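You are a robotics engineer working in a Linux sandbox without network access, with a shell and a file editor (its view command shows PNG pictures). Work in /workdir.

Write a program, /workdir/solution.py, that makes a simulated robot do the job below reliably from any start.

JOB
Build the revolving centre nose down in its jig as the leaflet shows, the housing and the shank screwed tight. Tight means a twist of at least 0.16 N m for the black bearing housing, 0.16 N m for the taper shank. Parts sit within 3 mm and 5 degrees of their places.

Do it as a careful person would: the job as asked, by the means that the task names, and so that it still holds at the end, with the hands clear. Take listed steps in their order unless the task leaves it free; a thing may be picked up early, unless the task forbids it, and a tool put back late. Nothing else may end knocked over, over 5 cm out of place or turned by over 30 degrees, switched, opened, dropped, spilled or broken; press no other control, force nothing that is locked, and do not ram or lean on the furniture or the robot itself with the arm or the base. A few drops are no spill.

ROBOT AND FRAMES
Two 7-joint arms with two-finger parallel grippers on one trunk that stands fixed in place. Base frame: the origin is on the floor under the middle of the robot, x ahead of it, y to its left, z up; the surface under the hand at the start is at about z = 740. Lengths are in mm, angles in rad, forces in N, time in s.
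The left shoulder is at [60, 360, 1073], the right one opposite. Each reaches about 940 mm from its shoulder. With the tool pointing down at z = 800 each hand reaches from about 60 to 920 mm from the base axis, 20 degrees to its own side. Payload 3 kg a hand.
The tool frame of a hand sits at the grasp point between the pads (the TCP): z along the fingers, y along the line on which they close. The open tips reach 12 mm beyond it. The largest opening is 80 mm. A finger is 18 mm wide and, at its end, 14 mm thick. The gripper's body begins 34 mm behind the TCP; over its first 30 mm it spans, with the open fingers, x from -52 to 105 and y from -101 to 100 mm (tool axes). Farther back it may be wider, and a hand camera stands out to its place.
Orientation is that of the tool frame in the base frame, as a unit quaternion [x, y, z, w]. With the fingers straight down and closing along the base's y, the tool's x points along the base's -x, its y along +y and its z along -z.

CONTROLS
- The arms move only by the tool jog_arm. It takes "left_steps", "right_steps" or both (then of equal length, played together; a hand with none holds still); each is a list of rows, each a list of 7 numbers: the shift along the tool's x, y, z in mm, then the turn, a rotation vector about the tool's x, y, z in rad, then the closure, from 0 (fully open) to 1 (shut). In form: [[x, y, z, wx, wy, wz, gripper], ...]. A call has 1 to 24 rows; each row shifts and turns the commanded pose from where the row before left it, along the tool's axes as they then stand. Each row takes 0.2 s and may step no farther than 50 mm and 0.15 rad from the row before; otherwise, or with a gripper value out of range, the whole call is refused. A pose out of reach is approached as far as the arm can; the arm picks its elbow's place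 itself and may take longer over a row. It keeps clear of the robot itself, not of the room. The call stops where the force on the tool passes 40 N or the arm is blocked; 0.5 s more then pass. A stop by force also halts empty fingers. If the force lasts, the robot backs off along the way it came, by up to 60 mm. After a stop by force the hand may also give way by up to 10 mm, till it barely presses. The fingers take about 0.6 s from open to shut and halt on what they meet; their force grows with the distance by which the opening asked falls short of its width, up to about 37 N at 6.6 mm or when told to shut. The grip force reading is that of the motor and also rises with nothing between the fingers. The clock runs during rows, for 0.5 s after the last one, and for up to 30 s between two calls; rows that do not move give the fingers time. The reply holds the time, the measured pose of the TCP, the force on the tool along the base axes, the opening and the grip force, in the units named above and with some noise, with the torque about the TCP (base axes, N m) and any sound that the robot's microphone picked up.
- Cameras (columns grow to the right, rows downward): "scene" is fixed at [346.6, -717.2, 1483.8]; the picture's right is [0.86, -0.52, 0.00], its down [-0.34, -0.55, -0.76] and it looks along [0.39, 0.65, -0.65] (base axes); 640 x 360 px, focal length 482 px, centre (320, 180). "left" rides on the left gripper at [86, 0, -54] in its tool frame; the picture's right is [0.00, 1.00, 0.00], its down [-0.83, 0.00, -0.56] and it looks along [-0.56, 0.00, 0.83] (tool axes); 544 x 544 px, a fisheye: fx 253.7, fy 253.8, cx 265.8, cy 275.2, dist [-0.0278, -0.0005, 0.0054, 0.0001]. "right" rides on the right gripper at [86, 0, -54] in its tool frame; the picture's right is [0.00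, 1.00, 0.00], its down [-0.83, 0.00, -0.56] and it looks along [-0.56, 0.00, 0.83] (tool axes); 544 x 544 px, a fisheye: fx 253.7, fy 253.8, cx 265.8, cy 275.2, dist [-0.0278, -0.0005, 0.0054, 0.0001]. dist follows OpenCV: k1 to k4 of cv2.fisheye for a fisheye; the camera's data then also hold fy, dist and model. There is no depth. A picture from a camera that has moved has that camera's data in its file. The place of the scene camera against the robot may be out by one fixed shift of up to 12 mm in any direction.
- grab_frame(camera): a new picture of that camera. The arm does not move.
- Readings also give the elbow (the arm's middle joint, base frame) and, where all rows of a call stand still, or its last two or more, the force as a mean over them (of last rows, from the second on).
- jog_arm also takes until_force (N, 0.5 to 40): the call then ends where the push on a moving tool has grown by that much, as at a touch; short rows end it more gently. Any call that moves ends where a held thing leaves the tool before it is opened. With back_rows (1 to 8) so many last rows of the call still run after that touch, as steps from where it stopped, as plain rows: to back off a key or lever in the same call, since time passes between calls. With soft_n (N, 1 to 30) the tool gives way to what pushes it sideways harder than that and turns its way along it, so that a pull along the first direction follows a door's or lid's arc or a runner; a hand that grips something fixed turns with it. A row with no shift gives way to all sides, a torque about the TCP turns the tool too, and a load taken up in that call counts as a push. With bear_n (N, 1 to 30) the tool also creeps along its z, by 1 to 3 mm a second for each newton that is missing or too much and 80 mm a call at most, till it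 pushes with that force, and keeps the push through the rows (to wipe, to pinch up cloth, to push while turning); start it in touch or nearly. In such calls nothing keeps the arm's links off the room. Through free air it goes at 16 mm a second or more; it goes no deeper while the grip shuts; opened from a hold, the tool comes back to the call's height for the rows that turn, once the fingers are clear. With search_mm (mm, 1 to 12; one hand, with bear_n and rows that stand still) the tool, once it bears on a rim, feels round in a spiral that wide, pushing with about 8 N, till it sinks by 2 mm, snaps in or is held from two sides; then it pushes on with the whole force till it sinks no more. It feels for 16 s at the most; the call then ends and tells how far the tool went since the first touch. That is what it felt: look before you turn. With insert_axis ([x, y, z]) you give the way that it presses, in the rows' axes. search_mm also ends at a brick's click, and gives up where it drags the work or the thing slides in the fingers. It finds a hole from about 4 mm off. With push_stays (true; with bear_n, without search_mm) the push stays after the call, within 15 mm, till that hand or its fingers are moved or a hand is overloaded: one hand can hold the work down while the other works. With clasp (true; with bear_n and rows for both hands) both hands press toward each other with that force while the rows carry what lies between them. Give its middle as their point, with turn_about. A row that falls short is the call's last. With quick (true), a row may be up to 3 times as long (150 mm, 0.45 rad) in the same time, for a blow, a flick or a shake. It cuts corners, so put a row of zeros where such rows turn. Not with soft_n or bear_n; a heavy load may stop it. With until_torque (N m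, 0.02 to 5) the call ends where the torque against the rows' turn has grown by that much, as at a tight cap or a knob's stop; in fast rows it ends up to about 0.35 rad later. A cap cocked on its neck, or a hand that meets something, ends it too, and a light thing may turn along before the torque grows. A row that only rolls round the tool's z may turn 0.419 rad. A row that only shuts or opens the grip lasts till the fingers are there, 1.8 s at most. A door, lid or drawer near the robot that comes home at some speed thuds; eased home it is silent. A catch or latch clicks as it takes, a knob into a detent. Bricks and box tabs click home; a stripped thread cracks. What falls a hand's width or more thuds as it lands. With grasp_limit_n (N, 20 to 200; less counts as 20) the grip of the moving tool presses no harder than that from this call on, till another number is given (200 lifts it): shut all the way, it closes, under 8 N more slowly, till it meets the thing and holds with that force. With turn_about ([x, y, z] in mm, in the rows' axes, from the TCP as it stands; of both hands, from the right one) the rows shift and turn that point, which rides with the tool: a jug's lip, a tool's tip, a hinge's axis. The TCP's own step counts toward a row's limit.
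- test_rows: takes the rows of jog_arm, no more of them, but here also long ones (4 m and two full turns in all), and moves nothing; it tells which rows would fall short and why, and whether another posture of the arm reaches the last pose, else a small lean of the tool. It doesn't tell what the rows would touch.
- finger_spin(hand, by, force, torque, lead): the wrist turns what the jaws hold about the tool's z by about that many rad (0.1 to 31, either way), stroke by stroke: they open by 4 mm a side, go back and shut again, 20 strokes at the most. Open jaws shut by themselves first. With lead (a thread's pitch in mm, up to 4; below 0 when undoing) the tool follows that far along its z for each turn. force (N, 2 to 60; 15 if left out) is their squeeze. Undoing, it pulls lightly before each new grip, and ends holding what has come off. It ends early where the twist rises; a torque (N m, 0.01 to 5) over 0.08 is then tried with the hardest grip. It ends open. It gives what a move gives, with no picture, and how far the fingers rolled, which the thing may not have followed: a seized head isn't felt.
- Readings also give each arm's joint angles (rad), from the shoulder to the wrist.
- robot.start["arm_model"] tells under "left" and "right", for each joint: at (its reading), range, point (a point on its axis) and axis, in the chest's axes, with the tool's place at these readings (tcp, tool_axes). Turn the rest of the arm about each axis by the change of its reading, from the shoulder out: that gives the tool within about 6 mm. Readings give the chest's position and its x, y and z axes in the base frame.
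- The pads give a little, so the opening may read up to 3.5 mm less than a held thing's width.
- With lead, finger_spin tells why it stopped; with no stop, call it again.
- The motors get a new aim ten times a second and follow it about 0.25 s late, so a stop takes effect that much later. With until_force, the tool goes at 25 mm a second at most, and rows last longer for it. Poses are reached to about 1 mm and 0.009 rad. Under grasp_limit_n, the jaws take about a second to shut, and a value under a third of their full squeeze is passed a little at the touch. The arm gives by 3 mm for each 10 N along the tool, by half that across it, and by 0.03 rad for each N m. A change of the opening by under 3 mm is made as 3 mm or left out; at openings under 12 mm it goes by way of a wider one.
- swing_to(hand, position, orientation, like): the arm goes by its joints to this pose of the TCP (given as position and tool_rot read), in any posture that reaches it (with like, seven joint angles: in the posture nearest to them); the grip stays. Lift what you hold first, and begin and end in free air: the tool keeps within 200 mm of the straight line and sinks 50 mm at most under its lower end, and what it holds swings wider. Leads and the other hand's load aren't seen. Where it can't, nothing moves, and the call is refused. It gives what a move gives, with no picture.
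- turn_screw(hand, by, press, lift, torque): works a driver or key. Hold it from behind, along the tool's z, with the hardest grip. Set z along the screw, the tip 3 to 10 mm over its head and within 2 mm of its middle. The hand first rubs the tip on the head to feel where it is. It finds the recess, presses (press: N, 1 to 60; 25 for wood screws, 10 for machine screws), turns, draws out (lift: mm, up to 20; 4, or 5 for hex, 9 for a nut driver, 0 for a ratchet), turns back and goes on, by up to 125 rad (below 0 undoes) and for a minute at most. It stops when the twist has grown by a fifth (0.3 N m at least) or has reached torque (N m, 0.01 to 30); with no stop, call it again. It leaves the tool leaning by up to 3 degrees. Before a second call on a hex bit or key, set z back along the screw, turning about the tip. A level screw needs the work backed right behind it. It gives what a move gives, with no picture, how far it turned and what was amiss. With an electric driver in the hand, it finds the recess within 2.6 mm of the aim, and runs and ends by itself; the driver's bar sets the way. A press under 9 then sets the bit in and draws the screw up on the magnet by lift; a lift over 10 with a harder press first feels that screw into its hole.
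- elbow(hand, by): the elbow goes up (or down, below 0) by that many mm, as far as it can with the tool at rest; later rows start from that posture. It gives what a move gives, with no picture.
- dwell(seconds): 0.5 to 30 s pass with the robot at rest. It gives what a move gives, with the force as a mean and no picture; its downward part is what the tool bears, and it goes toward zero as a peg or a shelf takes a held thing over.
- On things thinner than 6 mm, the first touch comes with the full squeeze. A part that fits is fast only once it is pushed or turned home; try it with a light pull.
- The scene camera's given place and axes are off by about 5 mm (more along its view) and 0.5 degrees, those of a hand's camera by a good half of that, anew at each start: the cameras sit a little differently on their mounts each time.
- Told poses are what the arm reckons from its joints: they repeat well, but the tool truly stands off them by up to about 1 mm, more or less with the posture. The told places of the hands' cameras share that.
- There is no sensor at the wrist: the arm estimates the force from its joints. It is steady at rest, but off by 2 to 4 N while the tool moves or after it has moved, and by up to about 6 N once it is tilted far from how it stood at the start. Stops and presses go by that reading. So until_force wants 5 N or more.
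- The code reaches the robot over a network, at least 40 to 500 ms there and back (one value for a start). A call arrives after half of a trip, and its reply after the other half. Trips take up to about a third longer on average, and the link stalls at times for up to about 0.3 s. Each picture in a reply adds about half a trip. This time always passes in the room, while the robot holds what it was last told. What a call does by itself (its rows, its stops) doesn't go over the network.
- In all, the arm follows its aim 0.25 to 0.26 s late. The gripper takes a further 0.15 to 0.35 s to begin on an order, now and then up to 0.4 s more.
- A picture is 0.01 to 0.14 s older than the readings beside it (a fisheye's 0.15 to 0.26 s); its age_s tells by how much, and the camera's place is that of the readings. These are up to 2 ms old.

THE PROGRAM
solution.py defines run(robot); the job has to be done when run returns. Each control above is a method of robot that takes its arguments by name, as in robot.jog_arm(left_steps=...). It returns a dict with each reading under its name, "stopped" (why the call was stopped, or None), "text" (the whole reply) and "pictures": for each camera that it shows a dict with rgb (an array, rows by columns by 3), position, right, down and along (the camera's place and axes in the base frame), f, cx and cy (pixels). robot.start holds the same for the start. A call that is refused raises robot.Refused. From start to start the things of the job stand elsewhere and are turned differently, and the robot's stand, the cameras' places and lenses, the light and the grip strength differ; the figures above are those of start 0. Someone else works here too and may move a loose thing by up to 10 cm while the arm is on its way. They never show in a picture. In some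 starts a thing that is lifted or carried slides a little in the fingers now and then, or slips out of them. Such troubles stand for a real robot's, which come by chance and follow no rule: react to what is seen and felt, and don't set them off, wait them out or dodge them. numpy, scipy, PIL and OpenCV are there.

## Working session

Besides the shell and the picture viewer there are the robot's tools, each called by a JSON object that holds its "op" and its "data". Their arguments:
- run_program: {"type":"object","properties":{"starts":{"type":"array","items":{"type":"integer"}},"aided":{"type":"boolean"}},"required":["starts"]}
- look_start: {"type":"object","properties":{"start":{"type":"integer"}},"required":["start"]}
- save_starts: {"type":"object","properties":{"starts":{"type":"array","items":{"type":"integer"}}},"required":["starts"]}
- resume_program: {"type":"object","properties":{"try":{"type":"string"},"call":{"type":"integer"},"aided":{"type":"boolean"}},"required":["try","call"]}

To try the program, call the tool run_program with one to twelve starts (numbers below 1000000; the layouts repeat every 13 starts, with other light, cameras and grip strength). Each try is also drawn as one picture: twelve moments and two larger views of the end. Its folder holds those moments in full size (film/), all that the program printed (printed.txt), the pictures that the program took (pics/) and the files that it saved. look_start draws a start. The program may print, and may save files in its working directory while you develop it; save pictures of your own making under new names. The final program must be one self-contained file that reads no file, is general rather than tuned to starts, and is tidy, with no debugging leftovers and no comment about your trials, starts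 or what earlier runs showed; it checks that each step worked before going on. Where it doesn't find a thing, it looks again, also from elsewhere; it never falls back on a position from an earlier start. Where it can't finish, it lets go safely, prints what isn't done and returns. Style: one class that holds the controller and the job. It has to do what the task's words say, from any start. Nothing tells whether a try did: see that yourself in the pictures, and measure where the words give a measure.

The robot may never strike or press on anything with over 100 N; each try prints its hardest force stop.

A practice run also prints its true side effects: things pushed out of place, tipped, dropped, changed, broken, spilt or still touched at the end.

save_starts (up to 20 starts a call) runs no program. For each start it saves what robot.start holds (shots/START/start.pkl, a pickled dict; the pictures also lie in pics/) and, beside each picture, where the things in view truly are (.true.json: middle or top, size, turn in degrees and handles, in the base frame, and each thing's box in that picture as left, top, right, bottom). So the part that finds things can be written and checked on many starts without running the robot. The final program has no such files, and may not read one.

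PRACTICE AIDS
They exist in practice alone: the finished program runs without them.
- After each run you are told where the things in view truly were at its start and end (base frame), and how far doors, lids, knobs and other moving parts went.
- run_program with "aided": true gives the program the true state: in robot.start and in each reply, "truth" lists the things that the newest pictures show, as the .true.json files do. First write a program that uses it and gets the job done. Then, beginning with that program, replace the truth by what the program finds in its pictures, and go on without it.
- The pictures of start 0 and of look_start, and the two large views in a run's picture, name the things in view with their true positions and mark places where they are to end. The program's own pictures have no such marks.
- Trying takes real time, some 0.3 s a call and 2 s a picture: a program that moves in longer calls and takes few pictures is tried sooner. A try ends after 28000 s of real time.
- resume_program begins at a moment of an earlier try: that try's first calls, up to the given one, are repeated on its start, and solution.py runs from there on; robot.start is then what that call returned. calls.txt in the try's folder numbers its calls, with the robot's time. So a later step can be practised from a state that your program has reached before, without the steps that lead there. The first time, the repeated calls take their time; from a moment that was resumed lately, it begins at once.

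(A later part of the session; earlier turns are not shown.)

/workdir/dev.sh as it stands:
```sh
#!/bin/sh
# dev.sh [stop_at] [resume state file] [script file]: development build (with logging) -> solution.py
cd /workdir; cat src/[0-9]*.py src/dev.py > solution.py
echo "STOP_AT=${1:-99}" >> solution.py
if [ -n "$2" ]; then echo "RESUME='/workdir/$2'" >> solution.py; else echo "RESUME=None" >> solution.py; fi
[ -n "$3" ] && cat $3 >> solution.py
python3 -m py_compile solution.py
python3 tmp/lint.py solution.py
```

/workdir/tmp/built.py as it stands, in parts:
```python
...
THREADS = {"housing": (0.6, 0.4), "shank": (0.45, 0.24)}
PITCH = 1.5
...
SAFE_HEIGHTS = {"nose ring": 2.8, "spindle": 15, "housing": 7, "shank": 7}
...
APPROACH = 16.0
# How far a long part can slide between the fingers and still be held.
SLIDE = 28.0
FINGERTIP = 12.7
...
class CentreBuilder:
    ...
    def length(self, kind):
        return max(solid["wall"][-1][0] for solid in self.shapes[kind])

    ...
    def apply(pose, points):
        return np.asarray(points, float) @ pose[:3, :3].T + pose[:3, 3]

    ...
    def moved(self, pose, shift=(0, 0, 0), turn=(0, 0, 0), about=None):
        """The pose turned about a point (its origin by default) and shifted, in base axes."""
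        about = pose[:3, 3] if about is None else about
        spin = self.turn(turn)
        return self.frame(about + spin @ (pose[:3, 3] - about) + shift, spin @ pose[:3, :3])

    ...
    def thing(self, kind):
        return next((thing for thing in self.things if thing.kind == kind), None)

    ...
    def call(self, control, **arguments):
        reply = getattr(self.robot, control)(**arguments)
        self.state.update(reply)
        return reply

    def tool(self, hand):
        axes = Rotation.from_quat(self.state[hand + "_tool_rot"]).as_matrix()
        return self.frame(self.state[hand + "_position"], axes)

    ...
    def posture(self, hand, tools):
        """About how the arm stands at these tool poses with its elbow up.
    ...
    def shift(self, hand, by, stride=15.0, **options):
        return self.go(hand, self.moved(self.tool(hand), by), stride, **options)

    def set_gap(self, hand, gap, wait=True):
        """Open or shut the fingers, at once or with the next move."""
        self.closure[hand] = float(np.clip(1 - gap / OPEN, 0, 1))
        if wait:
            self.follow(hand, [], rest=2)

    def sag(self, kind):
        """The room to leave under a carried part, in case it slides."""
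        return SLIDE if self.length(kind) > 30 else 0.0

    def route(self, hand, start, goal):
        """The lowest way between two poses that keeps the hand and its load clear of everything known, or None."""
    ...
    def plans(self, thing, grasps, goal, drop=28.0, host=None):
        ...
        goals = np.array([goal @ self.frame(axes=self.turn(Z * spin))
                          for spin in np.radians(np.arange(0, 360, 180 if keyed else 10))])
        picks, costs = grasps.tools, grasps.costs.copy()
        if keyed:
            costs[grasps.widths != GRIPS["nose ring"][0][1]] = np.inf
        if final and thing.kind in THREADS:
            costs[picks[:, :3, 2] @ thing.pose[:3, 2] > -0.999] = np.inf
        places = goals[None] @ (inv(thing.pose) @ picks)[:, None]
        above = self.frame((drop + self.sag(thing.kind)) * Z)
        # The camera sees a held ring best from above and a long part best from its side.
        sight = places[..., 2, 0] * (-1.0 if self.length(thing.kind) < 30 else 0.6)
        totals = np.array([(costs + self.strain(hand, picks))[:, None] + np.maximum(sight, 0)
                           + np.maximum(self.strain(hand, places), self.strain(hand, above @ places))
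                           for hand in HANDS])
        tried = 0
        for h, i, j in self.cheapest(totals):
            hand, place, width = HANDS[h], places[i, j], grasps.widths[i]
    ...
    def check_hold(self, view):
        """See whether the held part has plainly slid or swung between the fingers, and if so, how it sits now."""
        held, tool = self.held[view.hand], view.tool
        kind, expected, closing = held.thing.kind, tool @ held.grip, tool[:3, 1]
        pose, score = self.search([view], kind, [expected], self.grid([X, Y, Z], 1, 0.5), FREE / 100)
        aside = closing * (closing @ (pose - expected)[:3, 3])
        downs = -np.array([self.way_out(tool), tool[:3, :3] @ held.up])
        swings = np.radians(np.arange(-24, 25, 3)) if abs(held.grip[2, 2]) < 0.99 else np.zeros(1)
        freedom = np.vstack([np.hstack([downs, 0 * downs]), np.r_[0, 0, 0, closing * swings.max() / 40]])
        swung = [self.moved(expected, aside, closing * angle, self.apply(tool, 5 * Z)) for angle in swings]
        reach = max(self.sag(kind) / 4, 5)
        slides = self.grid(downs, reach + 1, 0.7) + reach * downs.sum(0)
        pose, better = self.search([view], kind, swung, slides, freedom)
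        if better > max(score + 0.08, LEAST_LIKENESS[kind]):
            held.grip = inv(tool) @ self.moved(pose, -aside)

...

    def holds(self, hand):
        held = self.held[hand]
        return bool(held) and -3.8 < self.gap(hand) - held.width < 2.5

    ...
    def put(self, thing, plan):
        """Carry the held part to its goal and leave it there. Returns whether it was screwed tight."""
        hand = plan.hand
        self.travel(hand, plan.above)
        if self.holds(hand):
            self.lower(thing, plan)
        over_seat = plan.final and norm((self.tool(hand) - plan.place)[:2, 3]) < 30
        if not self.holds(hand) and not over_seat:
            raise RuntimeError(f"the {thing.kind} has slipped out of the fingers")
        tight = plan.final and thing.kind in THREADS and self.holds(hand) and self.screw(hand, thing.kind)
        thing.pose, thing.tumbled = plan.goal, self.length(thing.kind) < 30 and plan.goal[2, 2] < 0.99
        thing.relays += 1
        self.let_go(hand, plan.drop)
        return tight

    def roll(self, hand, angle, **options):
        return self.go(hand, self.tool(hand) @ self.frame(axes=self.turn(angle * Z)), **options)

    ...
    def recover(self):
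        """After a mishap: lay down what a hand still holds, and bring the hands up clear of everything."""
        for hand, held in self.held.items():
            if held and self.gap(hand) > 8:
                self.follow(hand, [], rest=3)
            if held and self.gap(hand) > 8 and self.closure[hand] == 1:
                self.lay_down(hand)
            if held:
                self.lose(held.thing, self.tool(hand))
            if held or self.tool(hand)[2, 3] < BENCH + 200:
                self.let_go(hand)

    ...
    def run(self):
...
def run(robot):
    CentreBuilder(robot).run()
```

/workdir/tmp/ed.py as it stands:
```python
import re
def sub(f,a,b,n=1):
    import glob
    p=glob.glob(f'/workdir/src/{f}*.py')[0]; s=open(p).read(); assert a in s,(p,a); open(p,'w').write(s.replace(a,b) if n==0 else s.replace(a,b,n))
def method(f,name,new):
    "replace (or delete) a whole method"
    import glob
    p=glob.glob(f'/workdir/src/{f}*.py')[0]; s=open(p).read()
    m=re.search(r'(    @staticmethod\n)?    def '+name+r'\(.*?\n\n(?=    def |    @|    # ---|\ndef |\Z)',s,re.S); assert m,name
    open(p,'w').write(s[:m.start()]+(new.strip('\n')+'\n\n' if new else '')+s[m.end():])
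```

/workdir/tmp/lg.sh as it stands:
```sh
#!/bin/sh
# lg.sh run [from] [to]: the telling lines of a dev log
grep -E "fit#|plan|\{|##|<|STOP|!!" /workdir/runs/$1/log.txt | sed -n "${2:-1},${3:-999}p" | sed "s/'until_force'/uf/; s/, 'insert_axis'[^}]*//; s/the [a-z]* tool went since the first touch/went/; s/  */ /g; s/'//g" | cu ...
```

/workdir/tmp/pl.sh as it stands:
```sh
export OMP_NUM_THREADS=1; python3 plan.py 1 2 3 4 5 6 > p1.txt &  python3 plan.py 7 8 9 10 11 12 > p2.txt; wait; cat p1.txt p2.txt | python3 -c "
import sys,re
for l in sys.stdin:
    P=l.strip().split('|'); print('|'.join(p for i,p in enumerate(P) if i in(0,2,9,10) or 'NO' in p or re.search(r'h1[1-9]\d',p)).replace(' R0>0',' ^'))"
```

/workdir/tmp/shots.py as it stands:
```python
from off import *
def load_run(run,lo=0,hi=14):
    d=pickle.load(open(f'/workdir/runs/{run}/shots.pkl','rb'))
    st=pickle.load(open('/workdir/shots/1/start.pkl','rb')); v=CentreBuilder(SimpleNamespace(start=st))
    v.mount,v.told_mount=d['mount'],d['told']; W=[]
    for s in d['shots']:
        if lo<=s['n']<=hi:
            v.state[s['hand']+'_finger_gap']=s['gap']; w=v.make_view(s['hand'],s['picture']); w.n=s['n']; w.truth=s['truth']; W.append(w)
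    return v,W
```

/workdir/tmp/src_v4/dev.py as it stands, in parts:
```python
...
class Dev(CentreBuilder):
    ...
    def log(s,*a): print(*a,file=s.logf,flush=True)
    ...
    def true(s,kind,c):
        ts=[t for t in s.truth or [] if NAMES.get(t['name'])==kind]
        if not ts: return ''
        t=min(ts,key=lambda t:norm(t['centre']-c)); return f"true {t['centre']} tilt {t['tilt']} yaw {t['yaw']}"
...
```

```bash
cd /workdir/tmp && python3 - <<'EOF'
from ed import *
sub('00','SLIDE = 28.0','SLIDE = 32.0')
method('40','sag','''
    def sag(self, kind):
        """The extra room to leave under a carried part, in case it slides."""
        return SLIDE - APPROACH if self.length(kind) > 30 else 0.0
''')
sub('50','(drop + self.sag(thing.kind)) * Z','(drop + self.sag(thing.kind) * bool(host)) * Z')
sub('60','reach = max(self.sag(kind) / 4, 5)','reach = min(self.length(kind), SLIDE) / 4')
EOF
cat > slid.py <<'EOF'

# ---- practice only: take standing threaded parts by their very end without telling the program
def script(v):
    pick=Dev.pick; once=set()
    def faulty(s,thing,plan):
        if not (plan.final and thing.kind in THREADS) or thing.kind in once: return pick(s,thing,plan)
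        once.add(thing.kind); true=plan.pick
        by=s.apply(thing.pose,s.length(thing.kind)*Z)[2]+6.5-true[2,3]
        plan.pick=s.moved(true,by*Z); pose=thing.pose; thing.pose=s.moved(pose,by*Z)
        m=f'TEST SLID {thing.kind} {by:.0f}'; print(f'[{s.n} d{s.done}]',m); s.log('  !!',m)
        try: pick(s,thing,plan)
        finally: plan.pick=true
    Dev.pick=faulty
    Dev.run(v)
EOF
export OMP_NUM_THREADS=1; (python3 holdcases.py 0 > h0.txt 2>&1 & python3 holdcases.py 1 > h1.txt 2>&1; wait); cat h0.txt h1.txt | sort | grep -v REAL; sh pl.sh | cut -c1-200; grep "## state" ../runs/027_start108/log.txt ../runs/027_start100/log.txt | grep -E "done=[89]"
```

```text
017_start12 185 housing true [-0.2 -0.4  1.4] 98 | fit [-10.9  -4.4 -23.2] 114 -0.08 +0.09  
017_start7 48 spindle true [ 1.7 -0.5  0.1] 1 | fit [ -0.7   0.8 -10.8] 3 0.72 +0.06  
025_start33 53 spindle true [-0.3 -0.6  1.2] 0 | fit [-0.3  1.1 -8. ] 2 0.83 +0.07  
025_start38 30 housing true [-0.5 -0.8  1.5] 98 | fit [ -8.9  -4.5 -25.5] 112 -0.05 +0.06  
027_start108 227 housing true [-0.6  1.1 -0.9] 2 | fit [-0.3  2.  -0.3] 3 0.44 +0.06  
1 9s |spi R45>-40 3.6 n24 h101|was L20>20 1.7 n9 h114|hou R17>-8L 3.7 n12 h68 R52>-45 4.1 n17 h37 ^ 0.2 n10 h116|sha R41>-50 3.8 n24 h68 ^ 0.5 n19 h105
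2 6s |spi R-1>-1 0.4 n18 h38 x597 R44>-40 3.0 n15 h75|hou R52>-45 4.2 n26 h52 tw1.6 ^ 0.4 n10 h107|sha R12>2 1.4 n11 h54 R46>-45 3.6 n16 h61 ^ 0.9 n19 h105
3 8s |spi R28>-60 4.4 n21 h73|lar ^ 0.4 n8 h110|hou R2>2 1.0 n9 h65 R52>-45 3.9 n17 h36 ^ 0.4 n11 h101|sha R1>1 0.7 n13 h76 R32>-60 4.3 n16 h71 ^ 0.9 n19 h105
4 7s |spi L44>-40 3.3 n20 h93|was L20>20 1.8 n9 h114|sma R25>25 2.0 n9 h112|hou R52>-45 3.8 n17 h36 ^ 0.2 n10 h116|sha R32>-60 4.8 n30 h59 ^ 0.5 n19 h105
5 36s |spi R-8>-2 1.1 n7 h37 R39>-45 3.1 n15 h74|was R15>15 1.4 n9 h110|hou L38>34 4.8 n20 h73 L52>-45 4.0 n25 h45 ^ 0.1 n10 h116|sha R-9>-9 1.0 n4 h38 R46>-45 3.5 n16 h70 ^ 0.5 n18 h106
6 8s |spi R35>-50 3.5 n21 h89|hou R52>-45 4.1 n27 h45 x572 tw1.6 ^ 0.1 n10 h107|sha R1>1 0.5 n8 h68 R46>-45 3.5 n16 h66 ^ 0.5 n18 h106
7 7s |spi R-24>60 4.4 n16 h90|hou R52>-45 3.9 n19 h43 ^ 0.1 n10 h107|sha R-14>-17 1.4 n14 h77 R46>-45 3.6 n16 h66 ^ 0.5 n18 h106
8 7s |spi R34>-50 3.4 n18 h86 x600|hou R-13>-13 1.4 n11 h53 R52>-45 3.7 n17 h37 ^ 0.4 n22 h86|sha R6>6 1.0 n23 h37 x600 R46>-45 3.5 n16 h60 ^ 0.9 n19 h105
9 11s  early larg R15>15 2.1 n11 h50|spi R39>-45 3.2 n17 h81|hou R2>2 0.2 n5 h31 R48>-50 4.4 n18 h39 ^ 0.4 n10 h107|sha R41>-50 3.5 n18 h62 x571 ^ 0.8 n19 h105
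10 8s |spi R-24>-21 2.6 n20 h85 R39>-45 3.1 n15 h78|was L20>20 1.7 n9 h114|hou L52>-45 4.1 n27 h45 tw1.5 ^ 0.2 n10 h116|sha R-14>-17 1.4 n16 h81 R46>-45 3.6 n16 h60 ^ 0.5 n19 h105
11 8s |spi R25>10 2.8 n27 h56 R44>-40 3.0 n15 h70|was L20>20 1.8 n9 h114|hou R20>2 1.6 n12 h29 R52>-45 3.8 n17 h37 ^ 0.1 n10 h107|sha R46>-45 3.6 n24 h62 x577 ^ 0.5 n19 h105
12 15s |spi R44>-40 3.0 n16 h70|sma R-5>-5 1.1 n8 h110|hou R-33>-7L 3.5 n16 h103 R52>-45 3.9 n17 h53 ^ 0.1 n10 h107|sha R1>1 0.5 n11 h52 R46>-45 3.6 n17 h74 ^ 0.4 n18 h106
../runs/027_start108/log.txt:## state216 done=8
../runs/027_start108/log.txt:## state231 done=8
../runs/027_start108/log.txt:## state264 done=9
../runs/027_start108/log.txt:## state285 done=9
../runs/027_start100/log.txt:## state196 done=8
../runs/027_start100/log.txt:## state211 done=8
../runs/027_start100/log.txt:## state226 done=8
../runs/027_start100/log.txt:## state259 done=9
../runs/027_start100/log.txt:## state278 done=9
```

```bash
cd /workdir && ./dev.sh 99 runs/027_start108/state231.pkl tmp/slid.py && tail -18 solution.py
```

```text
    except Exception: print(traceback.format_exc()[-900:])
    v.finish(); print(f'done {v.done} calls {v.n} real {time.time()-t:.0f}s')
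STOP_AT=99
RESUME='/workdir/runs/027_start108/state231.pkl'

# ---- practice only: take standing threaded parts by their very end without telling the program
def script(v):
    pick=Dev.pick; once=set()
    def faulty(s,thing,plan):
        if not (plan.final and thing.kind in THREADS) or thing.kind in once: return pick(s,thing,plan)
        once.add(thing.kind); true=plan.pick
        by=s.apply(thing.pose,s.length(thing.kind)*Z)[2]+6.5-true[2,3]
        plan.pick=s.moved(true,by*Z); pose=thing.pose; thing.pose=s.moved(pose,by*Z)
        m=f'TEST SLID {thing.kind} {by:.0f}'; print(f'[{s.n} d{s.done}]',m); s.log('  !!',m)
        try: pick(s,thing,plan)
        finally: plan.pick=true
    Dev.pick=faulty
    Dev.run(v)
```

{"op": "resume_program", "data": {"try": "027_start108", "call": 231, "aided": true}}

```text
start 108: the program ran to its end; ended at 928 s after 95 calls; force stops 0; side effects: none; picture: runs/028_start108/film.png
truly, at the start (base frame, mm): bronze nose ring middle [739.0, -255.0, 751.0], turned 164.0 degrees; pointed spindle middle [708.0, -209.0, 756.0], turned 79.0 degrees; large ball bearing middle [827.0, -242.0, 745.0], turned -158.0 degrees; bronze spacer middle [724.0, 104.0, 745.0], turned 1.0 degrees; black thrust washer middle [805.0, 190.0, 762.0], turned -90.0 degrees; ball cage middle [805.0, 120.0, 762.0], turned -90.0 degrees; black thrust washer middle [805.0, 50.0, 762.0], turned -90.0 degrees; small ball bearing middle [894.0, -178.0, 744.0], turned -30.0 degrees; black bearing housing middle [641.0, 3.0, 764.0], turned 111.0 degrees; taper shank middle [708.0, -511.0, 751.0], turned -167.0 degrees
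truly, at the end (base frame, mm): bronze nose ring middle [770.0, -111.0, 787.0], turned 89.0 degrees; pointed spindle middle [770.0, -111.0, 799.0], turned -136.0 degrees; large ball bearing middle [770.0, -111.0, 807.0], turned -141.0 degrees; bronze spacer middle [770.0, -111.0, 818.0], turned -42.0 degrees; black thrust washer middle [770.0, -111.0, 834.0], turned -147.0 degrees; ball cage middle [770.0, -111.0, 829.0], turned -138.0 degrees; black thrust washer middle [770.0, -111.0, 825.0], turned -111.0 degrees; small ball bearing middle [770.0, -111.0, 840.0], turned -66.0 degrees; black bearing housing middle [770.0, -111.0, 826.0], turned -99.0 degrees; taper shank middle [770.0, -111.0, 894.0], turned -87.0 degrees
[236 d8] TEST SLID housing 26
[296 d9] TEST SLID shank 18
the centre is built; the housing and the shank are tight
done 10 calls 326 real 870s
```

```bash
cd /workdir && W=190 tmp/lg.sh 028_start108
```

```text
## state231 done=8
 fit#0 housing [684.18 33.23 775.5 ] d [ 0.18 3.23 11.7 ] tilt 0.0 score 0.75 true [684.0, 32.0, 775.0] tilt 0 yaw -76.0
 fit#1 housing [684.24 33.26 775.38] d [ 0.05 0.02 -0.12] tilt 0.0 score 0.74 true [684.0, 32.0, 775.0] tilt 0 yaw -76.0
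 plan 1.1s right 0>0 w40 cost 0.2 final True
 !! TEST SLID housing 26
 238 R 10 {uf: 8} t496 [684.2, 33.5, 817.0] 0d F [0.1, -0.7, 2.1] gap 48.8 0.1 
 <expect [ 771.08 -109.03 914.69]
 fit#2 housing [ 771.57 -108.02 915.2 ] d [0.49 1.01 0.5 ] tilt 0.3 score 0.24 true [770.0, -110.0, 888.0] tilt 0 yaw -96.0
 fit#3 housing [ 770.92 -108.99 887.82] d [ -0.09 0.01 -26.88] tilt 0.3 score 0.66 true [770.0, -110.0, 888.0] tilt 0 yaw -96.0
 !! grip changed [-0.02 -0.02 26.88] [ 0. -0. -0.]
 fit#4 work [ 770.19 -109.52 794.06] d [-0.25 0.08 0. ] tilt 0.0 score 0.47 
 244 R 18 {uf: 7} t507 [770.4, -109.3, 873.2] 0d F [1.0, -1.1, -0.2] gap 39.2 33.9 STOP row 15: TOUCH 
 245 R 6 {uf: 7} t508 [770.4, -109.3, 873.2] 0d F [1.1, -1.0, 0.6] gap 39.2 33.7 STOP row 3: TOUCH 
 246 R finger_spin {by: 31, force: 20, torque: 0.6, lead: 1.5} t574 [770.1, -109.5, 869.0] 1d F [1.8, -0.5, 1.9] gap 60.7 0.0 fingers rolled: 18.326 / strokes: 7
 249 R 11 {until_torque: 0.4} t582 [770.1, -109.5, 869.1] 1d F [1.9, -0.5, 1.8] gap 39.6 33.8 Tz 0.27 
 251 R finger_spin {by: 31, force: 20, torque: 0.6, lead: 1.5} t635 [770.0, -109.8, 867.6] 0d F [1.3, 0.7, 1.6] gap 60.3 0.0 STOP the twist at the wrist rose to the torque asked for fingers 
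 254 R 11 {until_torque: 0.4} t641 [770.4, -109.5, 867.7] 0d F [1.3, -1.6, 1.9] gap 39.2 33.6 Tz 0.31 
 256 R finger_spin {by: 31, force: 20, torque: 0.6, lead: 1.5} t697 [768.9, -111.4, 867.5] 0d F [1.5, 0.9, 3.1] gap 60.3 0.1 STOP the twist at the wrist rose to the torque asked for fingers 
 259 R 11 {until_torque: 0.4} t705 [769.9, -111.0, 867.6] 0d F [0.2, 0.6, 2.1] gap 39.6 34.6 STOP row 11: the torque grew by the amount asked Tz -0.04 
 263 R 11 {until_torque: 0.4} t710 [769.9, -111.0, 867.6] 0d F [-1.0, -0.2, 1.0] gap 39.6 34.2 STOP row 3: the torque grew by the amount asked Tz -0.03 
 < screw True
 < put True
 268 R 20 {uf: 12} t722 [770.6, -110.2, 873.6] 0d F [0.6, 1.1, 3.3] gap 18.5 0.0 STOP row 19: TOUCH 
 < press -0.1606334068929982
## state269 done=9
 fit#5 block [ 760.35 -404.78 765.71] d [-0.43 0.07 -0.29] tilt 0.0 score 0.71 
 fit#6 shank [ 707.87 -511.15 751.2 ] d [-3.31 6.26 0. ] tilt 88.6 score 0.54 true [708.0, -511.0, 751.0] tilt 91 yaw -167.0
 fit#7 shank [ 707.9 -511.13 751.06] d [ 0.03 0.02 -0.14] tilt 88.6 score 0.54 true [708.0, -511.0, 751.0] tilt 91 yaw -167.0
 fit#8 shank [ 699.25 -516.85 751.07] d [ 1.09 -3.47 0.01] tilt 88.6 score 0.45 true [708.0, -511.0, 751.0] tilt 91 yaw -167.0
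 plan 0.5s right 32>60 w21 cost 4.8 final False
 281 R 10 {uf: 8} t744 [679.8, -518.4, 757.2] 32d F [0.4, -0.3, 1.4] gap 30.3 0.1 
 <expect [ 759.41 -443.33 830.84]
 fit#9 shank [ 759.45 -442.35 829.83] d [ 0.04 0.98 -1.01] tilt 0.2 score 0.68 true [759.0, -444.0, 829.0] tilt 0 yaw -106.0
 fit#10 shank [ 759.8 -441.8 829.59] d [-3.68 -8.18 -4.57] tilt 0.3 score 0.68 true [759.0, -444.0, 829.0] tilt 0 yaw -106.0
 288 R 8 {uf: 7} t758 [757.3, -450.3, 828.2] 60d F [-0.6, -1.7, -1.8] gap 20.4 33.7 STOP row 3: TOUCH 
 289 R 7 {uf: 7} t760 [757.7, -450.3, 818.7] 60d F [-1.8, -1.5, 1.9] gap 20.4 33.6 STOP row 5: TOUCH 
 < put False
## state291 done=9
 fit#11 shank [ 760.69 -443.81 788.21] d [ 0.47 -0.03 37.01] tilt 0.0 score 0.40 true [761.0, -444.0, 789.0] tilt 0 yaw -107.0
 fit#12 shank [ 760.72 -443.79 788.03] d [ 0.03 0.02 -0.18] tilt 0.0 score 0.40 true [761.0, -444.0, 789.0] tilt 0 yaw -107.0
 plan 0.7s right 0>0 w21 cost 0.5 final True
 !! TEST SLID shank 18
 298 R 10 {uf: 8} t774 [760.8, -444.4, 836.7] 0d F [-0.7, 1.1, 1.7] gap 30.3 0.1 
 <expect [ 770.29 -109.39 935.4 ]
 fit#13 shank [ 770.79 -108.38 934.4 ] d [ 0.5 1.01 -1. ] tilt 0.3 score 0.31 true [770.0, -110.0, 917.0] tilt 0 yaw -87.0
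 fit#14 shank [ 770.26 -109.37 917.15] d [ 0.04 -0.03 -18.25] tilt 0.3 score 0.64 true [770.0, -110.0, 917.0] tilt 0 yaw -87.0
 !! grip changed [-0.04 -0. 18.25] [0. 0. 0.]
 fit#15 work [ 770.14 -109.79 800.56] d [-0.29 -0.2 0. ] tilt 0.0 score 0.24 
 304 R 8 {uf: 7} t784 [770.1, -110.5, 948.1] 0d F [0.7, -1.4, 1.5] gap 19.2 33.8 STOP row 4: TOUCH 
 305 R 6 {uf: 7} t785 [770.6, -110.0, 948.2] 0d F [-0.7, -1.4, 1.6] gap 19.2 34.0 STOP row 4: TOUCH 
 306 R finger_spin {by: 31, force: 20, torque: 0.45, lead: 1.5} t847 [769.9, -110.7, 943.7] 1d F [0.7, -1.2, 2.4] gap 31.4 0.0 fingers rolled: 18.326 / strokes: 7
 309 R 10 {until_torque: 0.24} t853 [769.9, -110.7, 943.4] 1d F [2.3, 1.1, 2.3] gap 19.2 34.4 Tz -0.01 
 311 R finger_spin {by: 31, force: 20, torque: 0.45, lead: 1.5} t901 [770.0, -110.7, 942.1] 1d F [1.9, -0.2, 2.0] gap 31.4 0.0 STOP it turns too hard, or the strokes slip, at about 0.31 N m 
 314 R 11 {until_torque: 0.24} t905 [769.9, -110.6, 942.2] 1d F [1.0, -0.1, 2.9] gap 19.2 34.6 STOP row 3: the torque grew by the amount asked Tz -0.07 
 318 R 11 {until_torque: 0.24} t911 [769.8, -110.4, 942.2] 1d F [2.2, -2.1, 1.7] gap 19.2 34.3 STOP row 3: the torque grew by the amount asked Tz 0.2 
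 < screw True
 < put True
 323 R 11 {uf: 12} t921 [770.1, -110.2, 948.7] 0d F [0.9, -0.2, 3.5] gap 0.0 24.7 STOP row 11: TOUCH 
 < press -0.06063340689297547
```

```bash
cd /workdir/tmp && python3 - <<'EOF'
from ed import *
method('60','screw','''
    def screw(self, kind, plan):
        """Turn the part between the fingers down its thread. Returns whether it then withstands the test torque."""
        hand, (torque, test) = plan.hand, THREADS[kind]
        for _ in range(5):
            self.call("finger_spin", hand=hand, by=31, force=20, torque=torque, lead=PITCH)
            gap, slid = self.gap(hand), (self.tool(hand) - plan.place)[2, 3] - SAFE_HEIGHTS[kind]
            if slid > 3:
                self.shift(hand, -slid * Z, 4, until_force=10)
            for _ in range(2):
                self.roll(hand, -0.5 * (self.posture(hand, self.tool(hand)).roll > 0))
                self.set_gap(hand, 0)
                if self.empty(hand):
                    return False
                tight = "torque" in (self.roll(hand, 0.2, turn=0.02, until_torque=test) or "")
                self.set_gap(hand, gap)
                if not tight:
                    break
            else:
                return True
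        return False
''')
sub('60','self.screw(hand, thing.kind)','self.screw(thing.kind, plan)',0)
sub('60','''    def holds(self, hand):
''','''    def empty(self, hand):
        """Whether the fingers have shut on nothing."""
        return self.gap(hand) < 8

    def holds(self, hand):
''')
sub('60','held and self.gap(hand) > 8','held and not self.empty(hand)',0)
EOF
cd .. && grep -n "screw(\|empty(" src/*.py && ./dev.sh 99 runs/027_start108/state231.pkl tmp/slid.py && echo built
```

```text
src/60_job.py:187:    def empty(self, hand):
src/60_job.py:276:        tight = plan.final and thing.kind in THREADS and self.holds(hand) and self.screw(thing.kind, plan)
src/60_job.py:285:    def screw(self, kind, plan):
src/60_job.py:296:                if self.empty(hand):
src/60_job.py:315:        tight = self.screw(thing.kind, plan)
src/60_job.py:350:            if held and not self.empty(hand):
src/60_job.py:352:            if held and not self.empty(hand) and self.closure[hand] == 1:
built
```

{"op": "resume_program", "data": {"try": "027_start108", "call": 231, "aided": true}}

```text
start 108: the program ran to its end; ended at 879 s after 92 calls; force stops 0; side effects: none; picture: runs/029_start108/film.png
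truly, at the start (base frame, mm): bronze nose ring middle [739.0, -255.0, 751.0], turned 164.0 degrees; pointed spindle middle [708.0, -209.0, 756.0], turned 79.0 degrees; large ball bearing middle [827.0, -242.0, 745.0], turned -158.0 degrees; bronze spacer middle [724.0, 104.0, 745.0], turned 1.0 degrees; black thrust washer middle [805.0, 190.0, 762.0], turned -90.0 degrees; ball cage middle [805.0, 120.0, 762.0], turned -90.0 degrees; black thrust washer middle [805.0, 50.0, 762.0], turned -90.0 degrees; small ball bearing middle [894.0, -178.0, 744.0], turned -30.0 degrees; black bearing housing middle [641.0, 3.0, 764.0], turned 111.0 degrees; taper shank middle [708.0, -511.0, 751.0], turned -167.0 degrees
truly, at the end (base frame, mm): bronze nose ring middle [770.0, -111.0, 787.0], turned 89.0 degrees; black bearing housing middle [770.0, -111.0, 826.0], turned -98.0 degrees; taper shank middle [770.0, -111.0, 894.0], turned -88.0 degrees
[236 d8] TEST SLID housing 26
[292 d9] TEST SLID shank 18
the centre is built; the housing and the shank are tight
done 10 calls 323 real 683s
```

```bash
cd /workdir && W=170 tmp/lg.sh 029_start108 | grep -E "spin|torque|uf: 10|!!|press"; ./dev.sh && echo built
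```

```text
 !! TEST SLID housing 26
 !! grip changed [-0.14 0.07 26.58] [-0. -0. 0.]
 246 R finger_spin {by: 31, force: 20, torque: 0.6, lead: 1.5} t576 [769.9, -109.6, 870.6] 1d F [2.0, -0.5, 1.2] gap 60.7 0.1 fingers rolled: 18.326 / strokes: 7
 247 R 6 {uf: 10} t578 [770.2, -109.8, 864.5] 1d F [1.5, -0.3, 3.4] gap 39.6 34.3 STOP row 4: TOUCH 
 250 R 10 {until_torque: 0.4} t583 [770.0, -109.9, 864.6] 1d F [3.1, -0.9, 2.2] gap 39.6 33.9 Tz 0.09 
 252 R finger_spin {by: 31, force: 20, torque: 0.6, lead: 1.5} t636 [769.8, -110.7, 862.9] 0d F [1.2, -0.7, 1.8] gap 60.7 0.1 STOP the twist at the wrist rose to the torq
 253 R 4 {uf: 10} t637 [769.5, -110.8, 847.9] 0d F [1.0, -1.4, 3.3] gap 60.7 0.1 
 256 R 11 {until_torque: 0.4} t642 [769.7, -110.9, 848.3] 0d F [0.5, 0.5, 1.6] gap 40.0 33.8 STOP row 3: the torque grew by the amount asked Tz 0.1 
 260 R 11 {until_torque: 0.4} t648 [770.3, -110.8, 848.7] 0d F [1.0, -0.4, 1.7] gap 40.0 34.0 STOP row 3: the torque grew by the amount asked Tz -0.01 
 < press -0.1606334068929982
 !! TEST SLID shank 18
 !! grip changed [-0.01 -0.01 19.47] [-0. -0. -0.]
 301 R finger_spin {by: 31, force: 20, torque: 0.45, lead: 1.5} t783 [769.9, -110.6, 944.0] 1d F [0.8, -0.2, 2.2] gap 31.4 0.0 fingers rolled: 18.326 / strokes: 7
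 302 R 4 {uf: 10} t784 [769.9, -110.7, 941.6] 1d F [1.6, -0.7, 3.8] gap 19.6 34.0 STOP row 4: TOUCH 
 305 R 11 {until_torque: 0.24} t790 [770.0, -110.6, 941.7] 1d F [0.8, 0.4, 0.7] gap 19.6 33.7 Tz -0.09 
 307 R finger_spin {by: 31, force: 20, torque: 0.45, lead: 1.5} t851 [769.7, -110.8, 940.6] 1d F [-0.3, -0.2, 2.5] gap 31.4 0.1 STOP it turns too hard, or the strokes sli
 308 R 3 {uf: 10} t852 [769.6, -110.6, 930.8] 1d F [1.6, 0.4, 2.9] gap 31.4 0.0 
 311 R 10 {until_torque: 0.24} t858 [769.3, -111.5, 931.1] 0d F [1.8, 0.4, 1.3] gap 20.0 34.4 STOP row 7: the torque grew by the amount asked Tz -0.15 
 315 R 11 {until_torque: 0.24} t864 [769.6, -111.7, 931.5] 0d F [0.3, -0.2, 1.4] gap 20.0 33.7 STOP row 3: the torque grew by the amount asked Tz -0.01 
 < press -0.06063340689297547
built
```

```bash
cd /workdir/tmp && python3 - <<'EOF'
from ed import *
sub('60','''            if slid > 3:
''','''            self.set_gap(hand, gap, wait=False)
            if slid > 3:
''')
EOF
cd .. && ./dev.sh && echo built && grep -n "def screw(" -A23 solution.py
```

```text
built
1386:    def screw(self, kind, plan):
1387-        """Turn the part between the fingers down its thread. Returns whether it then withstands the test torque."""
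1388-        hand, (torque, test) = plan.hand, THREADS[kind]
1389-        for _ in range(5):
1390-            self.call("finger_spin", hand=hand, by=31, force=20, torque=torque, lead=PITCH)
1391-            gap, slid = self.gap(hand), (self.tool(hand) - plan.place)[2, 3] - SAFE_HEIGHTS[kind]
1392-            self.set_gap(hand, gap, wait=False)
1393-            if slid > 3:
1394-                self.shift(hand, -slid * Z, 4, until_force=10)
1395-            for _ in range(2):
1396-                self.roll(hand, -0.5 * (self.posture(hand, self.tool(hand)).roll > 0))
1397-                self.set_gap(hand, 0)
1398-                if self.empty(hand):
1399-                    return False
1400-                tight = "torque" in (self.roll(hand, 0.2, turn=0.02, until_torque=test) or "")
1401-                self.set_gap(hand, gap)
1402-                if not tight:
1403-                    break
1404-            else:
1405-                return True
1406-        return False
1407-
1408-    def screw_again(self, thing, plan, height):
1409-        """Take hold of a part that stands on its thread, undo it a little and screw it down anew."""
```

{"op": "run_program", "data": {"starts": [112,113,114,115,116,117,118,119,120,121,122,123], "aided": true}}

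```text
start 112: the program ran to its end; ended at 1311 s after 435 calls; force stops 0; side effects: none; picture: runs/030_start112/film.png
truly, at the start (base frame, mm): bronze nose ring middle [675.0, -81.0, 751.0], turned -76.0 degrees; pointed spindle middle [640.0, 27.0, 756.0], turned -93.0 degrees; large ball bearing middle [676.0, 167.0, 745.0], turned 40.0 degrees; bronze spacer middle [630.0, 234.0, 745.0], turned 96.0 degrees; black thrust washer middle [805.0, 290.0, 762.0], turned -90.0 degrees; ball cage middle [805.0, 220.0, 762.0], turned -90.0 degrees; black thrust washer middle [805.0, 150.0, 762.0], turned -90.0 degrees; small ball bearing middle [915.0, 349.0, 744.0], turned 127.0 degrees; black bearing housing middle [882.0, -336.0, 764.0], turned 22.0 degrees; taper shank middle [644.0, -212.0, 751.0], turned -83.0 degrees
truly, at the end (base frame, mm): bronze nose ring middle [770.0, -11.0, 787.0], turned -91.0 degrees; black bearing housing middle [770.0, -11.0, 826.0], turned -69.0 degrees; taper shank middle [770.0, -11.0, 894.0], turned -68.0 degrees
[54 d1] the spindle has slipped out of the fingers
[335 d9] the shank did not come up with the hand
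the centre is built; the housing and the shank are tight
done 10 calls 435 real 2188s

start 113: the program ran to its end; ended at 890 s after 350 calls; force stops 1, the hardest at 40 N; side effects: none; picture: runs/030_start113/film.png
truly, at the start (base frame, mm): bronze nose ring middle [633.0, 78.0, 751.0], turned -28.0 degrees; pointed spindle middle [876.0, -353.0, 756.0], turned -153.0 degrees; large ball bearing middle [837.0, -55.0, 745.0], turned -65.0 degrees; bronze spacer middle [714.0, 360.0, 745.0], turned 121.0 degrees; black thrust washer middle [805.0, 290.0, 762.0], turned -90.0 degrees; ball cage middle [803.0, 219.0, 762.0], turned -88.0 degrees; black thrust washer middle [805.0, 150.0, 762.0], turned -90.0 degrees; small ball bearing middle [633.0, -64.0, 744.0], turned 117.0 degrees; black bearing housing middle [791.0, -139.0, 764.0], turned 89.0 degrees; taper shank middle [602.0, -241.0, 751.0], turned 46.0 degrees
truly, at the end (base frame, mm): bronze nose ring middle [770.0, -10.0, 787.0], turned -91.0 degrees; black bearing housing middle [770.0, -10.0, 826.0], turned -63.0 degrees; taper shank middle [770.0, -10.0, 894.0], turned -15.0 degrees
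[264 d9] the shank is not where it was seen
the centre is built; the housing and the shank are tight
done 10 calls 350 real 1296s

start 114: the program ran to its end; ended at 1026 s after 397 calls; force stops 0; side effects: none; picture: runs/030_start114/film.png
truly, at the start (base frame, mm): bronze nose ring middle [828.0, -230.0, 751.0], turned 84.0 degrees; pointed spindle middle [884.0, -107.0, 756.0], turned 57.0 degrees; large ball bearing middle [604.0, -122.0, 745.0], turned -53.0 degrees; bronze spacer middle [710.0, 255.0, 745.0], turned 177.0 degrees; black thrust washer middle [805.0, 190.0, 762.0], turned -90.0 degrees; ball cage middle [803.0, 144.0, 750.0], turned -95.0 degrees; black thrust washer middle [805.0, 50.0, 762.0], turned -90.0 degrees; small ball bearing middle [746.0, 23.0, 744.0], turned 59.0 degrees; black bearing housing middle [674.0, 109.0, 764.0], turned 104.0 degrees; taper shank middle [880.0, -346.0, 751.0], turned -25.0 degrees
truly, at the end (base frame, mm): bronze nose ring middle [770.0, -109.0, 787.0], turned 88.0 degrees; black bearing housing middle [770.0, -109.0, 826.0], turned 40.0 degrees; taper shank middle [770.0, -109.0, 894.0], turned 93.0 degrees
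[71 d1] the spindle did not come up with the hand
[329 d9] the shank did not come up with the hand
the centre is built; the housing and the shank are tight
done 10 calls 397 real 1550s

start 115: the program ran to its end; ended at 1020 s after 347 calls; force stops 0; side effects: none; picture: runs/030_start115/film.png
truly, at the start (base frame, mm): bronze nose ring middle [629.0, -171.0, 751.0], turned 68.0 degrees; pointed spindle middle [653.0, -543.0, 756.0], turned 107.0 degrees; large ball bearing middle [728.0, 154.0, 745.0], turned -9.0 degrees; bronze spacer middle [589.0, 49.0, 745.0], turned -94.0 degrees; black thrust washer middle [805.0, 190.0, 762.0], turned -90.0 degrees; ball cage middle [804.0, 145.0, 750.0], turned -92.0 degrees; black thrust washer middle [805.0, 50.0, 762.0], turned -90.0 degrees; small ball bearing middle [873.0, 82.0, 744.0], turned 55.0 degrees; black bearing housing middle [891.0, -293.0, 764.0], turned 81.0 degrees; taper shank middle [585.0, -370.0, 751.0], turned -104.0 degrees
truly, at the end (base frame, mm): bronze nose ring middle [770.0, -110.0, 787.0], turned 89.0 degrees; pointed spindle middle [770.0, -110.0, 799.0], turned -157.0 degrees; large ball bearing middle [770.0, -110.0, 807.0], turned -69.0 degrees; black thrust washer middle [770.0, -110.0, 825.0], turned -140.0 degrees; ball cage middle [770.0, -110.0, 829.0], turned -174.0 degrees; black thrust washer middle [770.0, -110.0, 834.0], turned -117.0 degrees; small ball bearing middle [770.0, -110.0, 840.0], turned 62.0 degrees; black bearing housing middle [770.0, -110.0, 826.0], turned -42.0 degrees; taper shank middle [770.0, -110.0, 894.0], turned -79.0 degrees
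[70 d2] the large bearing did not come up with the hand
the centre is built; the housing and the shank are tight
done 10 calls 347 real 1492s

start 116: the program ran to its end; ended at 897 s after 311 calls; force stops 0; side effects: none; picture: runs/030_start116/film.png
truly, at the start (base frame, mm): bronze nose ring middle [635.0, 145.0, 751.0], turned 71.0 degrees; pointed spindle middle [635.0, -337.0, 756.0], turned 120.0 degrees; large ball bearing middle [710.0, -70.0, 745.0], turned 113.0 degrees; bronze spacer middle [748.0, 127.0, 745.0], turned -136.0 degrees; black thrust washer middle [805.0, 90.0, 762.0], turned -90.0 degrees; ball cage middle [805.0, 20.0, 762.0], turned -90.0 degrees; black thrust washer middle [805.0, -50.0, 762.0], turned -90.0 degrees; small ball bearing middle [828.0, -130.0, 744.0], turned -100.0 degrees; black bearing housing middle [936.0, -214.0, 764.0], turned 122.0 degrees; taper shank middle [802.0, -344.0, 751.0], turned 16.0 degrees
truly, at the end (base frame, mm): bronze nose ring middle [770.0, -211.0, 787.0], turned 88.0 degrees; pointed spindle middle [770.0, -210.0, 799.0], turned 155.0 degrees; large ball bearing middle [770.0, -210.0, 807.0], turned 101.0 degrees; bronze spacer middle [770.0, -210.0, 818.0], turned 158.0 degrees; black thrust washer middle [770.0, -210.0, 834.0], turned -173.0 degrees; ball cage middle [770.0, -210.0, 829.0], turned -151.0 degrees; black thrust washer middle [770.0, -210.0, 825.0], turned -143.0 degrees; small ball bearing middle [770.0, -210.0, 840.0], turned -91.0 degrees; black bearing housing middle [770.0, -211.0, 826.0], turned -35.0 degrees; taper shank middle [770.0, -211.0, 894.0], turned -95.0 degrees
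the centre is built; the housing and the shank are tight
done 10 calls 311 real 1404s

start 117: the program ran to its end; ended at 980 s after 361 calls; force stops 0; side effects: none; picture: runs/030_start117/film.png
truly, at the start (base frame, mm): bronze nose ring middle [605.0, 270.0, 751.0], turned -101.0 degrees; pointed spindle middle [860.0, -156.0, 756.0], turned -170.0 degrees; large ball bearing middle [852.0, -56.0, 745.0], turned 168.0 degrees; bronze spacer middle [738.0, 92.0, 745.0], turned 121.0 degrees; black thrust washer middle [805.0, 190.0, 762.0], turned -90.0 degrees; ball cage middle [811.0, 94.0, 750.0], turned -86.0 degrees; black thrust washer middle [805.0, 50.0, 762.0], turned -90.0 degrees; small ball bearing middle [840.0, 291.0, 744.0], turned -153.0 degrees; black bearing housing middle [778.0, -275.0, 764.0], turned -147.0 degrees; taper shank middle [840.0, -412.0, 751.0], turned 62.0 degrees; leaflet middle [1046.0, -234.0, 873.0], turned -72.0 degrees
truly, at the end (base frame, mm): bronze nose ring middle [770.0, -111.0, 787.0], turned -91.0 degrees; pointed spindle middle [770.0, -110.0, 799.0], turned 1.0 degrees; large ball bearing middle [770.0, -110.0, 807.0], turned -99.0 degrees; black thrust washer middle [770.0, -111.0, 825.0], turned -149.0 degrees; ball cage middle [770.0, -111.0, 829.0], turned -66.0 degrees; black thrust washer middle [770.0, -111.0, 834.0], turned -122.0 degrees; small ball bearing middle [770.0, -110.0, 840.0], turned 146.0 degrees; black bearing housing middle [770.0, -111.0, 826.0], turned -79.0 degrees; taper shank middle [770.0, -111.0, 894.0], turned -91.0 degrees
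[81 d2] the large bearing is not where it was seen
the centre is built; the housing and the shank are tight
done 10 calls 361 real 1369s

start 118: the program ran to its end; ended at 1056 s after 361 calls; force stops 0; side effects: none; picture: runs/030_start118/film.png
truly, at the start (base frame, mm): bronze nose ring middle [594.0, -56.0, 751.0], turned 144.0 degrees; pointed spindle middle [686.0, -127.0, 756.0], turned 6.0 degrees; large ball bearing middle [655.0, 88.0, 745.0], turned 24.0 degrees; bronze spacer middle [748.0, 26.0, 745.0], turned -59.0 degrees; black thrust washer middle [805.0, 190.0, 762.0], turned -90.0 degrees; ball cage middle [805.0, 120.0, 762.0], turned -90.0 degrees; black thrust washer middle [805.0, 50.0, 762.0], turned -90.0 degrees; small ball bearing middle [907.0, 167.0, 744.0], turned 36.0 degrees; black bearing housing middle [871.0, -88.0, 764.0], turned 122.0 degrees; taper shank middle [648.0, -196.0, 751.0], turned -101.0 degrees
truly, at the end (base frame, mm): bronze nose ring middle [770.0, -109.0, 787.0], turned 88.0 degrees; pointed spindle middle [770.0, -110.0, 799.0], turned -154.0 degrees; large ball bearing middle [770.0, -110.0, 807.0], turned 8.0 degrees; black thrust washer middle [770.0, -110.0, 834.0], turned -124.0 degrees; small ball bearing middle [770.0, -110.0, 840.0], turned 20.0 degrees; black bearing housing middle [770.0, -109.0, 826.0], turned -81.0 degrees; taper shank middle [770.0, -109.0, 894.0], turned -81.0 degrees
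[144 d5] the cage is not in its place
[173 d5] there is no way to take the cage from where it lay
the centre is built; the housing and the shank are tight
done 10 calls 361 real 1569s

start 119: the program ran to its end; ended at 963 s after 335 calls; force stops 0; side effects: none; picture: runs/030_start119/film.png
truly, at the start (base frame, mm): bronze nose ring middle [848.0, 385.0, 751.0], turned -170.0 degrees; pointed spindle middle [644.0, -8.0, 756.0], turned 74.0 degrees; large ball bearing middle [717.0, 394.0, 745.0], turned 30.0 degrees; bronze spacer middle [747.0, 119.0, 745.0], turned -85.0 degrees; black thrust washer middle [805.0, 290.0, 762.0], turned -90.0 degrees; ball cage middle [800.0, 199.0, 756.0], turned -84.0 degrees; black thrust washer middle [805.0, 150.0, 762.0], turned -90.0 degrees; small ball bearing middle [864.0, 241.0, 744.0], turned 98.0 degrees; black bearing housing middle [645.0, -138.0, 764.0], turned -108.0 degrees; taper shank middle [856.0, -126.0, 751.0], turned 111.0 degrees
truly, at the end (base frame, mm): bronze nose ring middle [770.0, -11.0, 787.0], turned 89.0 degrees; pointed spindle middle [770.0, -10.0, 799.0], turned -179.0 degrees; large ball bearing middle [770.0, -10.0, 807.0], turned -1.0 degrees; bronze spacer middle [770.0, -11.0, 818.0], turned -96.0 degrees; black thrust washer middle [770.0, -10.0, 834.0], turned -111.0 degrees; ball cage middle [770.0, -11.0, 829.0], turned 23.0 degrees; black thrust washer middle [770.0, -11.0, 825.0], turned -100.0 degrees; small ball bearing middle [770.0, -10.0, 840.0], turned 89.0 degrees; black bearing housing middle [770.0, -11.0, 826.0], turned -65.0 degrees; taper shank middle [770.0, -11.0, 894.0], turned -57.0 degrees
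the centre is built; the housing and the shank are tight
done 10 calls 335 real 1533s

start 120: the program ran to its end; ended at 846 s after 331 calls; force stops 0; side effects: none; picture: runs/030_start120/film.png
truly, at the start (base frame, mm): bronze nose ring middle [643.0, -187.0, 751.0], turned 134.0 degrees; pointed spindle middle [810.0, -163.0, 756.0], turned -70.0 degrees; large ball bearing middle [668.0, -71.0, 745.0], turned -63.0 degrees; bronze spacer middle [692.0, 199.0, 745.0], turned 166.0 degrees; black thrust washer middle [805.0, 290.0, 762.0], turned -90.0 degrees; ball cage middle [805.0, 220.0, 762.0], turned -90.0 degrees; black thrust washer middle [805.0, 150.0, 762.0], turned -90.0 degrees; small ball bearing middle [629.0, 52.0, 744.0], turned 15.0 degrees; black bearing housing middle [700.0, -281.0, 764.0], turned 78.0 degrees; taper shank middle [851.0, -319.0, 751.0], turned 13.0 degrees
truly, at the end (base frame, mm): bronze nose ring middle [770.0, -11.0, 787.0], turned 89.0 degrees; pointed spindle middle [770.0, -11.0, 799.0], turned 145.0 degrees; large ball bearing middle [770.0, -11.0, 807.0], turned -60.0 degrees; bronze spacer middle [770.0, -11.0, 818.0], turned 158.0 degrees; black thrust washer middle [770.0, -11.0, 834.0], turned -109.0 degrees; ball cage middle [770.0, -11.0, 829.0], turned -103.0 degrees; black thrust washer middle [770.0, -11.0, 825.0], turned -98.0 degrees; small ball bearing middle [770.0, -11.0, 840.0], turned 2.0 degrees; black bearing housing middle [770.0, -11.0, 826.0], turned -54.0 degrees; taper shank middle [770.0, -11.0, 894.0], turned -47.0 degrees
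the centre is built; the housing and the shank are tight
done 10 calls 331 real 1258s

start 121: the program ran to its end; ended at 826 s after 308 calls; force stops 0; side effects: none; picture: runs/030_start121/film.png
truly, at the start (base frame, mm): bronze nose ring middle [739.0, -255.0, 751.0], turned 164.0 degrees; pointed spindle middle [708.0, -209.0, 756.0], turned 79.0 degrees; large ball bearing middle [827.0, -242.0, 745.0], turned -158.0 degrees; bronze spacer middle [724.0, 104.0, 745.0], turned 1.0 degrees; black thrust washer middle [805.0, 190.0, 762.0], turned -90.0 degrees; ball cage middle [805.0, 120.0, 762.0], turned -90.0 degrees; black thrust washer middle [805.0, 50.0, 762.0], turned -90.0 degrees; small ball bearing middle [894.0, -178.0, 744.0], turned -30.0 degrees; black bearing housing middle [641.0, 3.0, 764.0], turned 111.0 degrees; taper shank middle [708.0, -511.0, 751.0], turned -167.0 degrees
truly, at the end (base frame, mm): bronze nose ring middle [770.0, -110.0, 787.0], turned -92.0 degrees; pointed spindle middle [770.0, -110.0, 799.0], turned -121.0 degrees; large ball bearing middle [770.0, -110.0, 807.0], turned -141.0 degrees; bronze spacer middle [770.0, -110.0, 818.0], turned -34.0 degrees; black thrust washer middle [770.0, -110.0, 834.0], turned -145.0 degrees; ball cage middle [770.0, -110.0, 829.0], turned -135.0 degrees; black thrust washer middle [770.0, -110.0, 825.0], turned -115.0 degrees; small ball bearing middle [770.0, -110.0, 840.0], turned -64.0 degrees; black bearing housing middle [770.0, -110.0, 826.0], turned -101.0 degrees; taper shank middle [770.0, -110.0, 894.0], turned -90.0 degrees
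the centre is built; the housing and the shank are tight
done 10 calls 308 real 1267s

start 122: the program ran to its end; ended at 964 s after 345 calls; force stops 0; side effects: none; picture: runs/030_start122/film.png
truly, at the start (base frame, mm): bronze nose ring middle [625.0, -64.0, 751.0], turned 101.0 degrees; pointed spindle middle [829.0, -251.0, 756.0], turned 127.0 degrees; large ball bearing middle [639.0, 39.0, 745.0], turned 12.0 degrees; bronze spacer middle [666.0, -240.0, 745.0], turned -23.0 degrees; black thrust washer middle [805.0, 140.0, 762.0], turned -90.0 degrees; ball cage middle [809.0, 89.0, 757.0], turned -93.0 degrees; black thrust washer middle [805.0, 0.0, 762.0], turned -90.0 degrees; small ball bearing middle [790.0, 235.0, 744.0], turned -151.0 degrees; black bearing housing middle [873.0, -19.0, 764.0], turned -43.0 degrees; taper shank middle [656.0, -417.0, 751.0], turned 70.0 degrees
truly, at the end (base frame, mm): bronze nose ring middle [770.0, -161.0, 787.0], turned 89.0 degrees; black bearing housing middle [770.0, -161.0, 826.0], turned -99.0 degrees; taper shank middle [770.0, -161.0, 894.0], turned -106.0 degrees
the centre is built; the housing and the shank are tight
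done 10 calls 345 real 1554s

start 123: the program ran to its end; ended at 898 s after 360 calls; force stops 0; side effects: none; picture: runs/030_start123/film.png
truly, at the start (base frame, mm): bronze nose ring middle [615.0, 76.0, 751.0], turned 88.0 degrees; pointed spindle middle [707.0, -249.0, 756.0], turned 62.0 degrees; large ball bearing middle [731.0, 103.0, 745.0], turned 2.0 degrees; bronze spacer middle [881.0, -145.0, 745.0], turned 103.0 degrees; black thrust washer middle [805.0, 140.0, 762.0], turned -90.0 degrees; ball cage middle [805.0, 50.0, 757.0], turned -84.0 degrees; black thrust washer middle [805.0, 0.0, 762.0], turned -90.0 degrees; small ball bearing middle [637.0, -115.0, 744.0], turned -28.0 degrees; black bearing housing middle [595.0, -223.0, 764.0], turned -108.0 degrees; taper shank middle [810.0, -308.0, 751.0], turned 117.0 degrees
truly, at the end (base frame, mm): bronze nose ring middle [770.0, -160.0, 787.0], turned 89.0 degrees; black bearing housing middle [770.0, -160.0, 826.0], turned -71.0 degrees; taper shank middle [770.0, -160.0, 894.0], turned -164.0 degrees
[28 d0] the nose ring did not come up with the hand
[277 d9] the shank has slipped out of the fingers
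the centre is built; the housing and the shank are tight
done 10 calls 360 real 1279s
```

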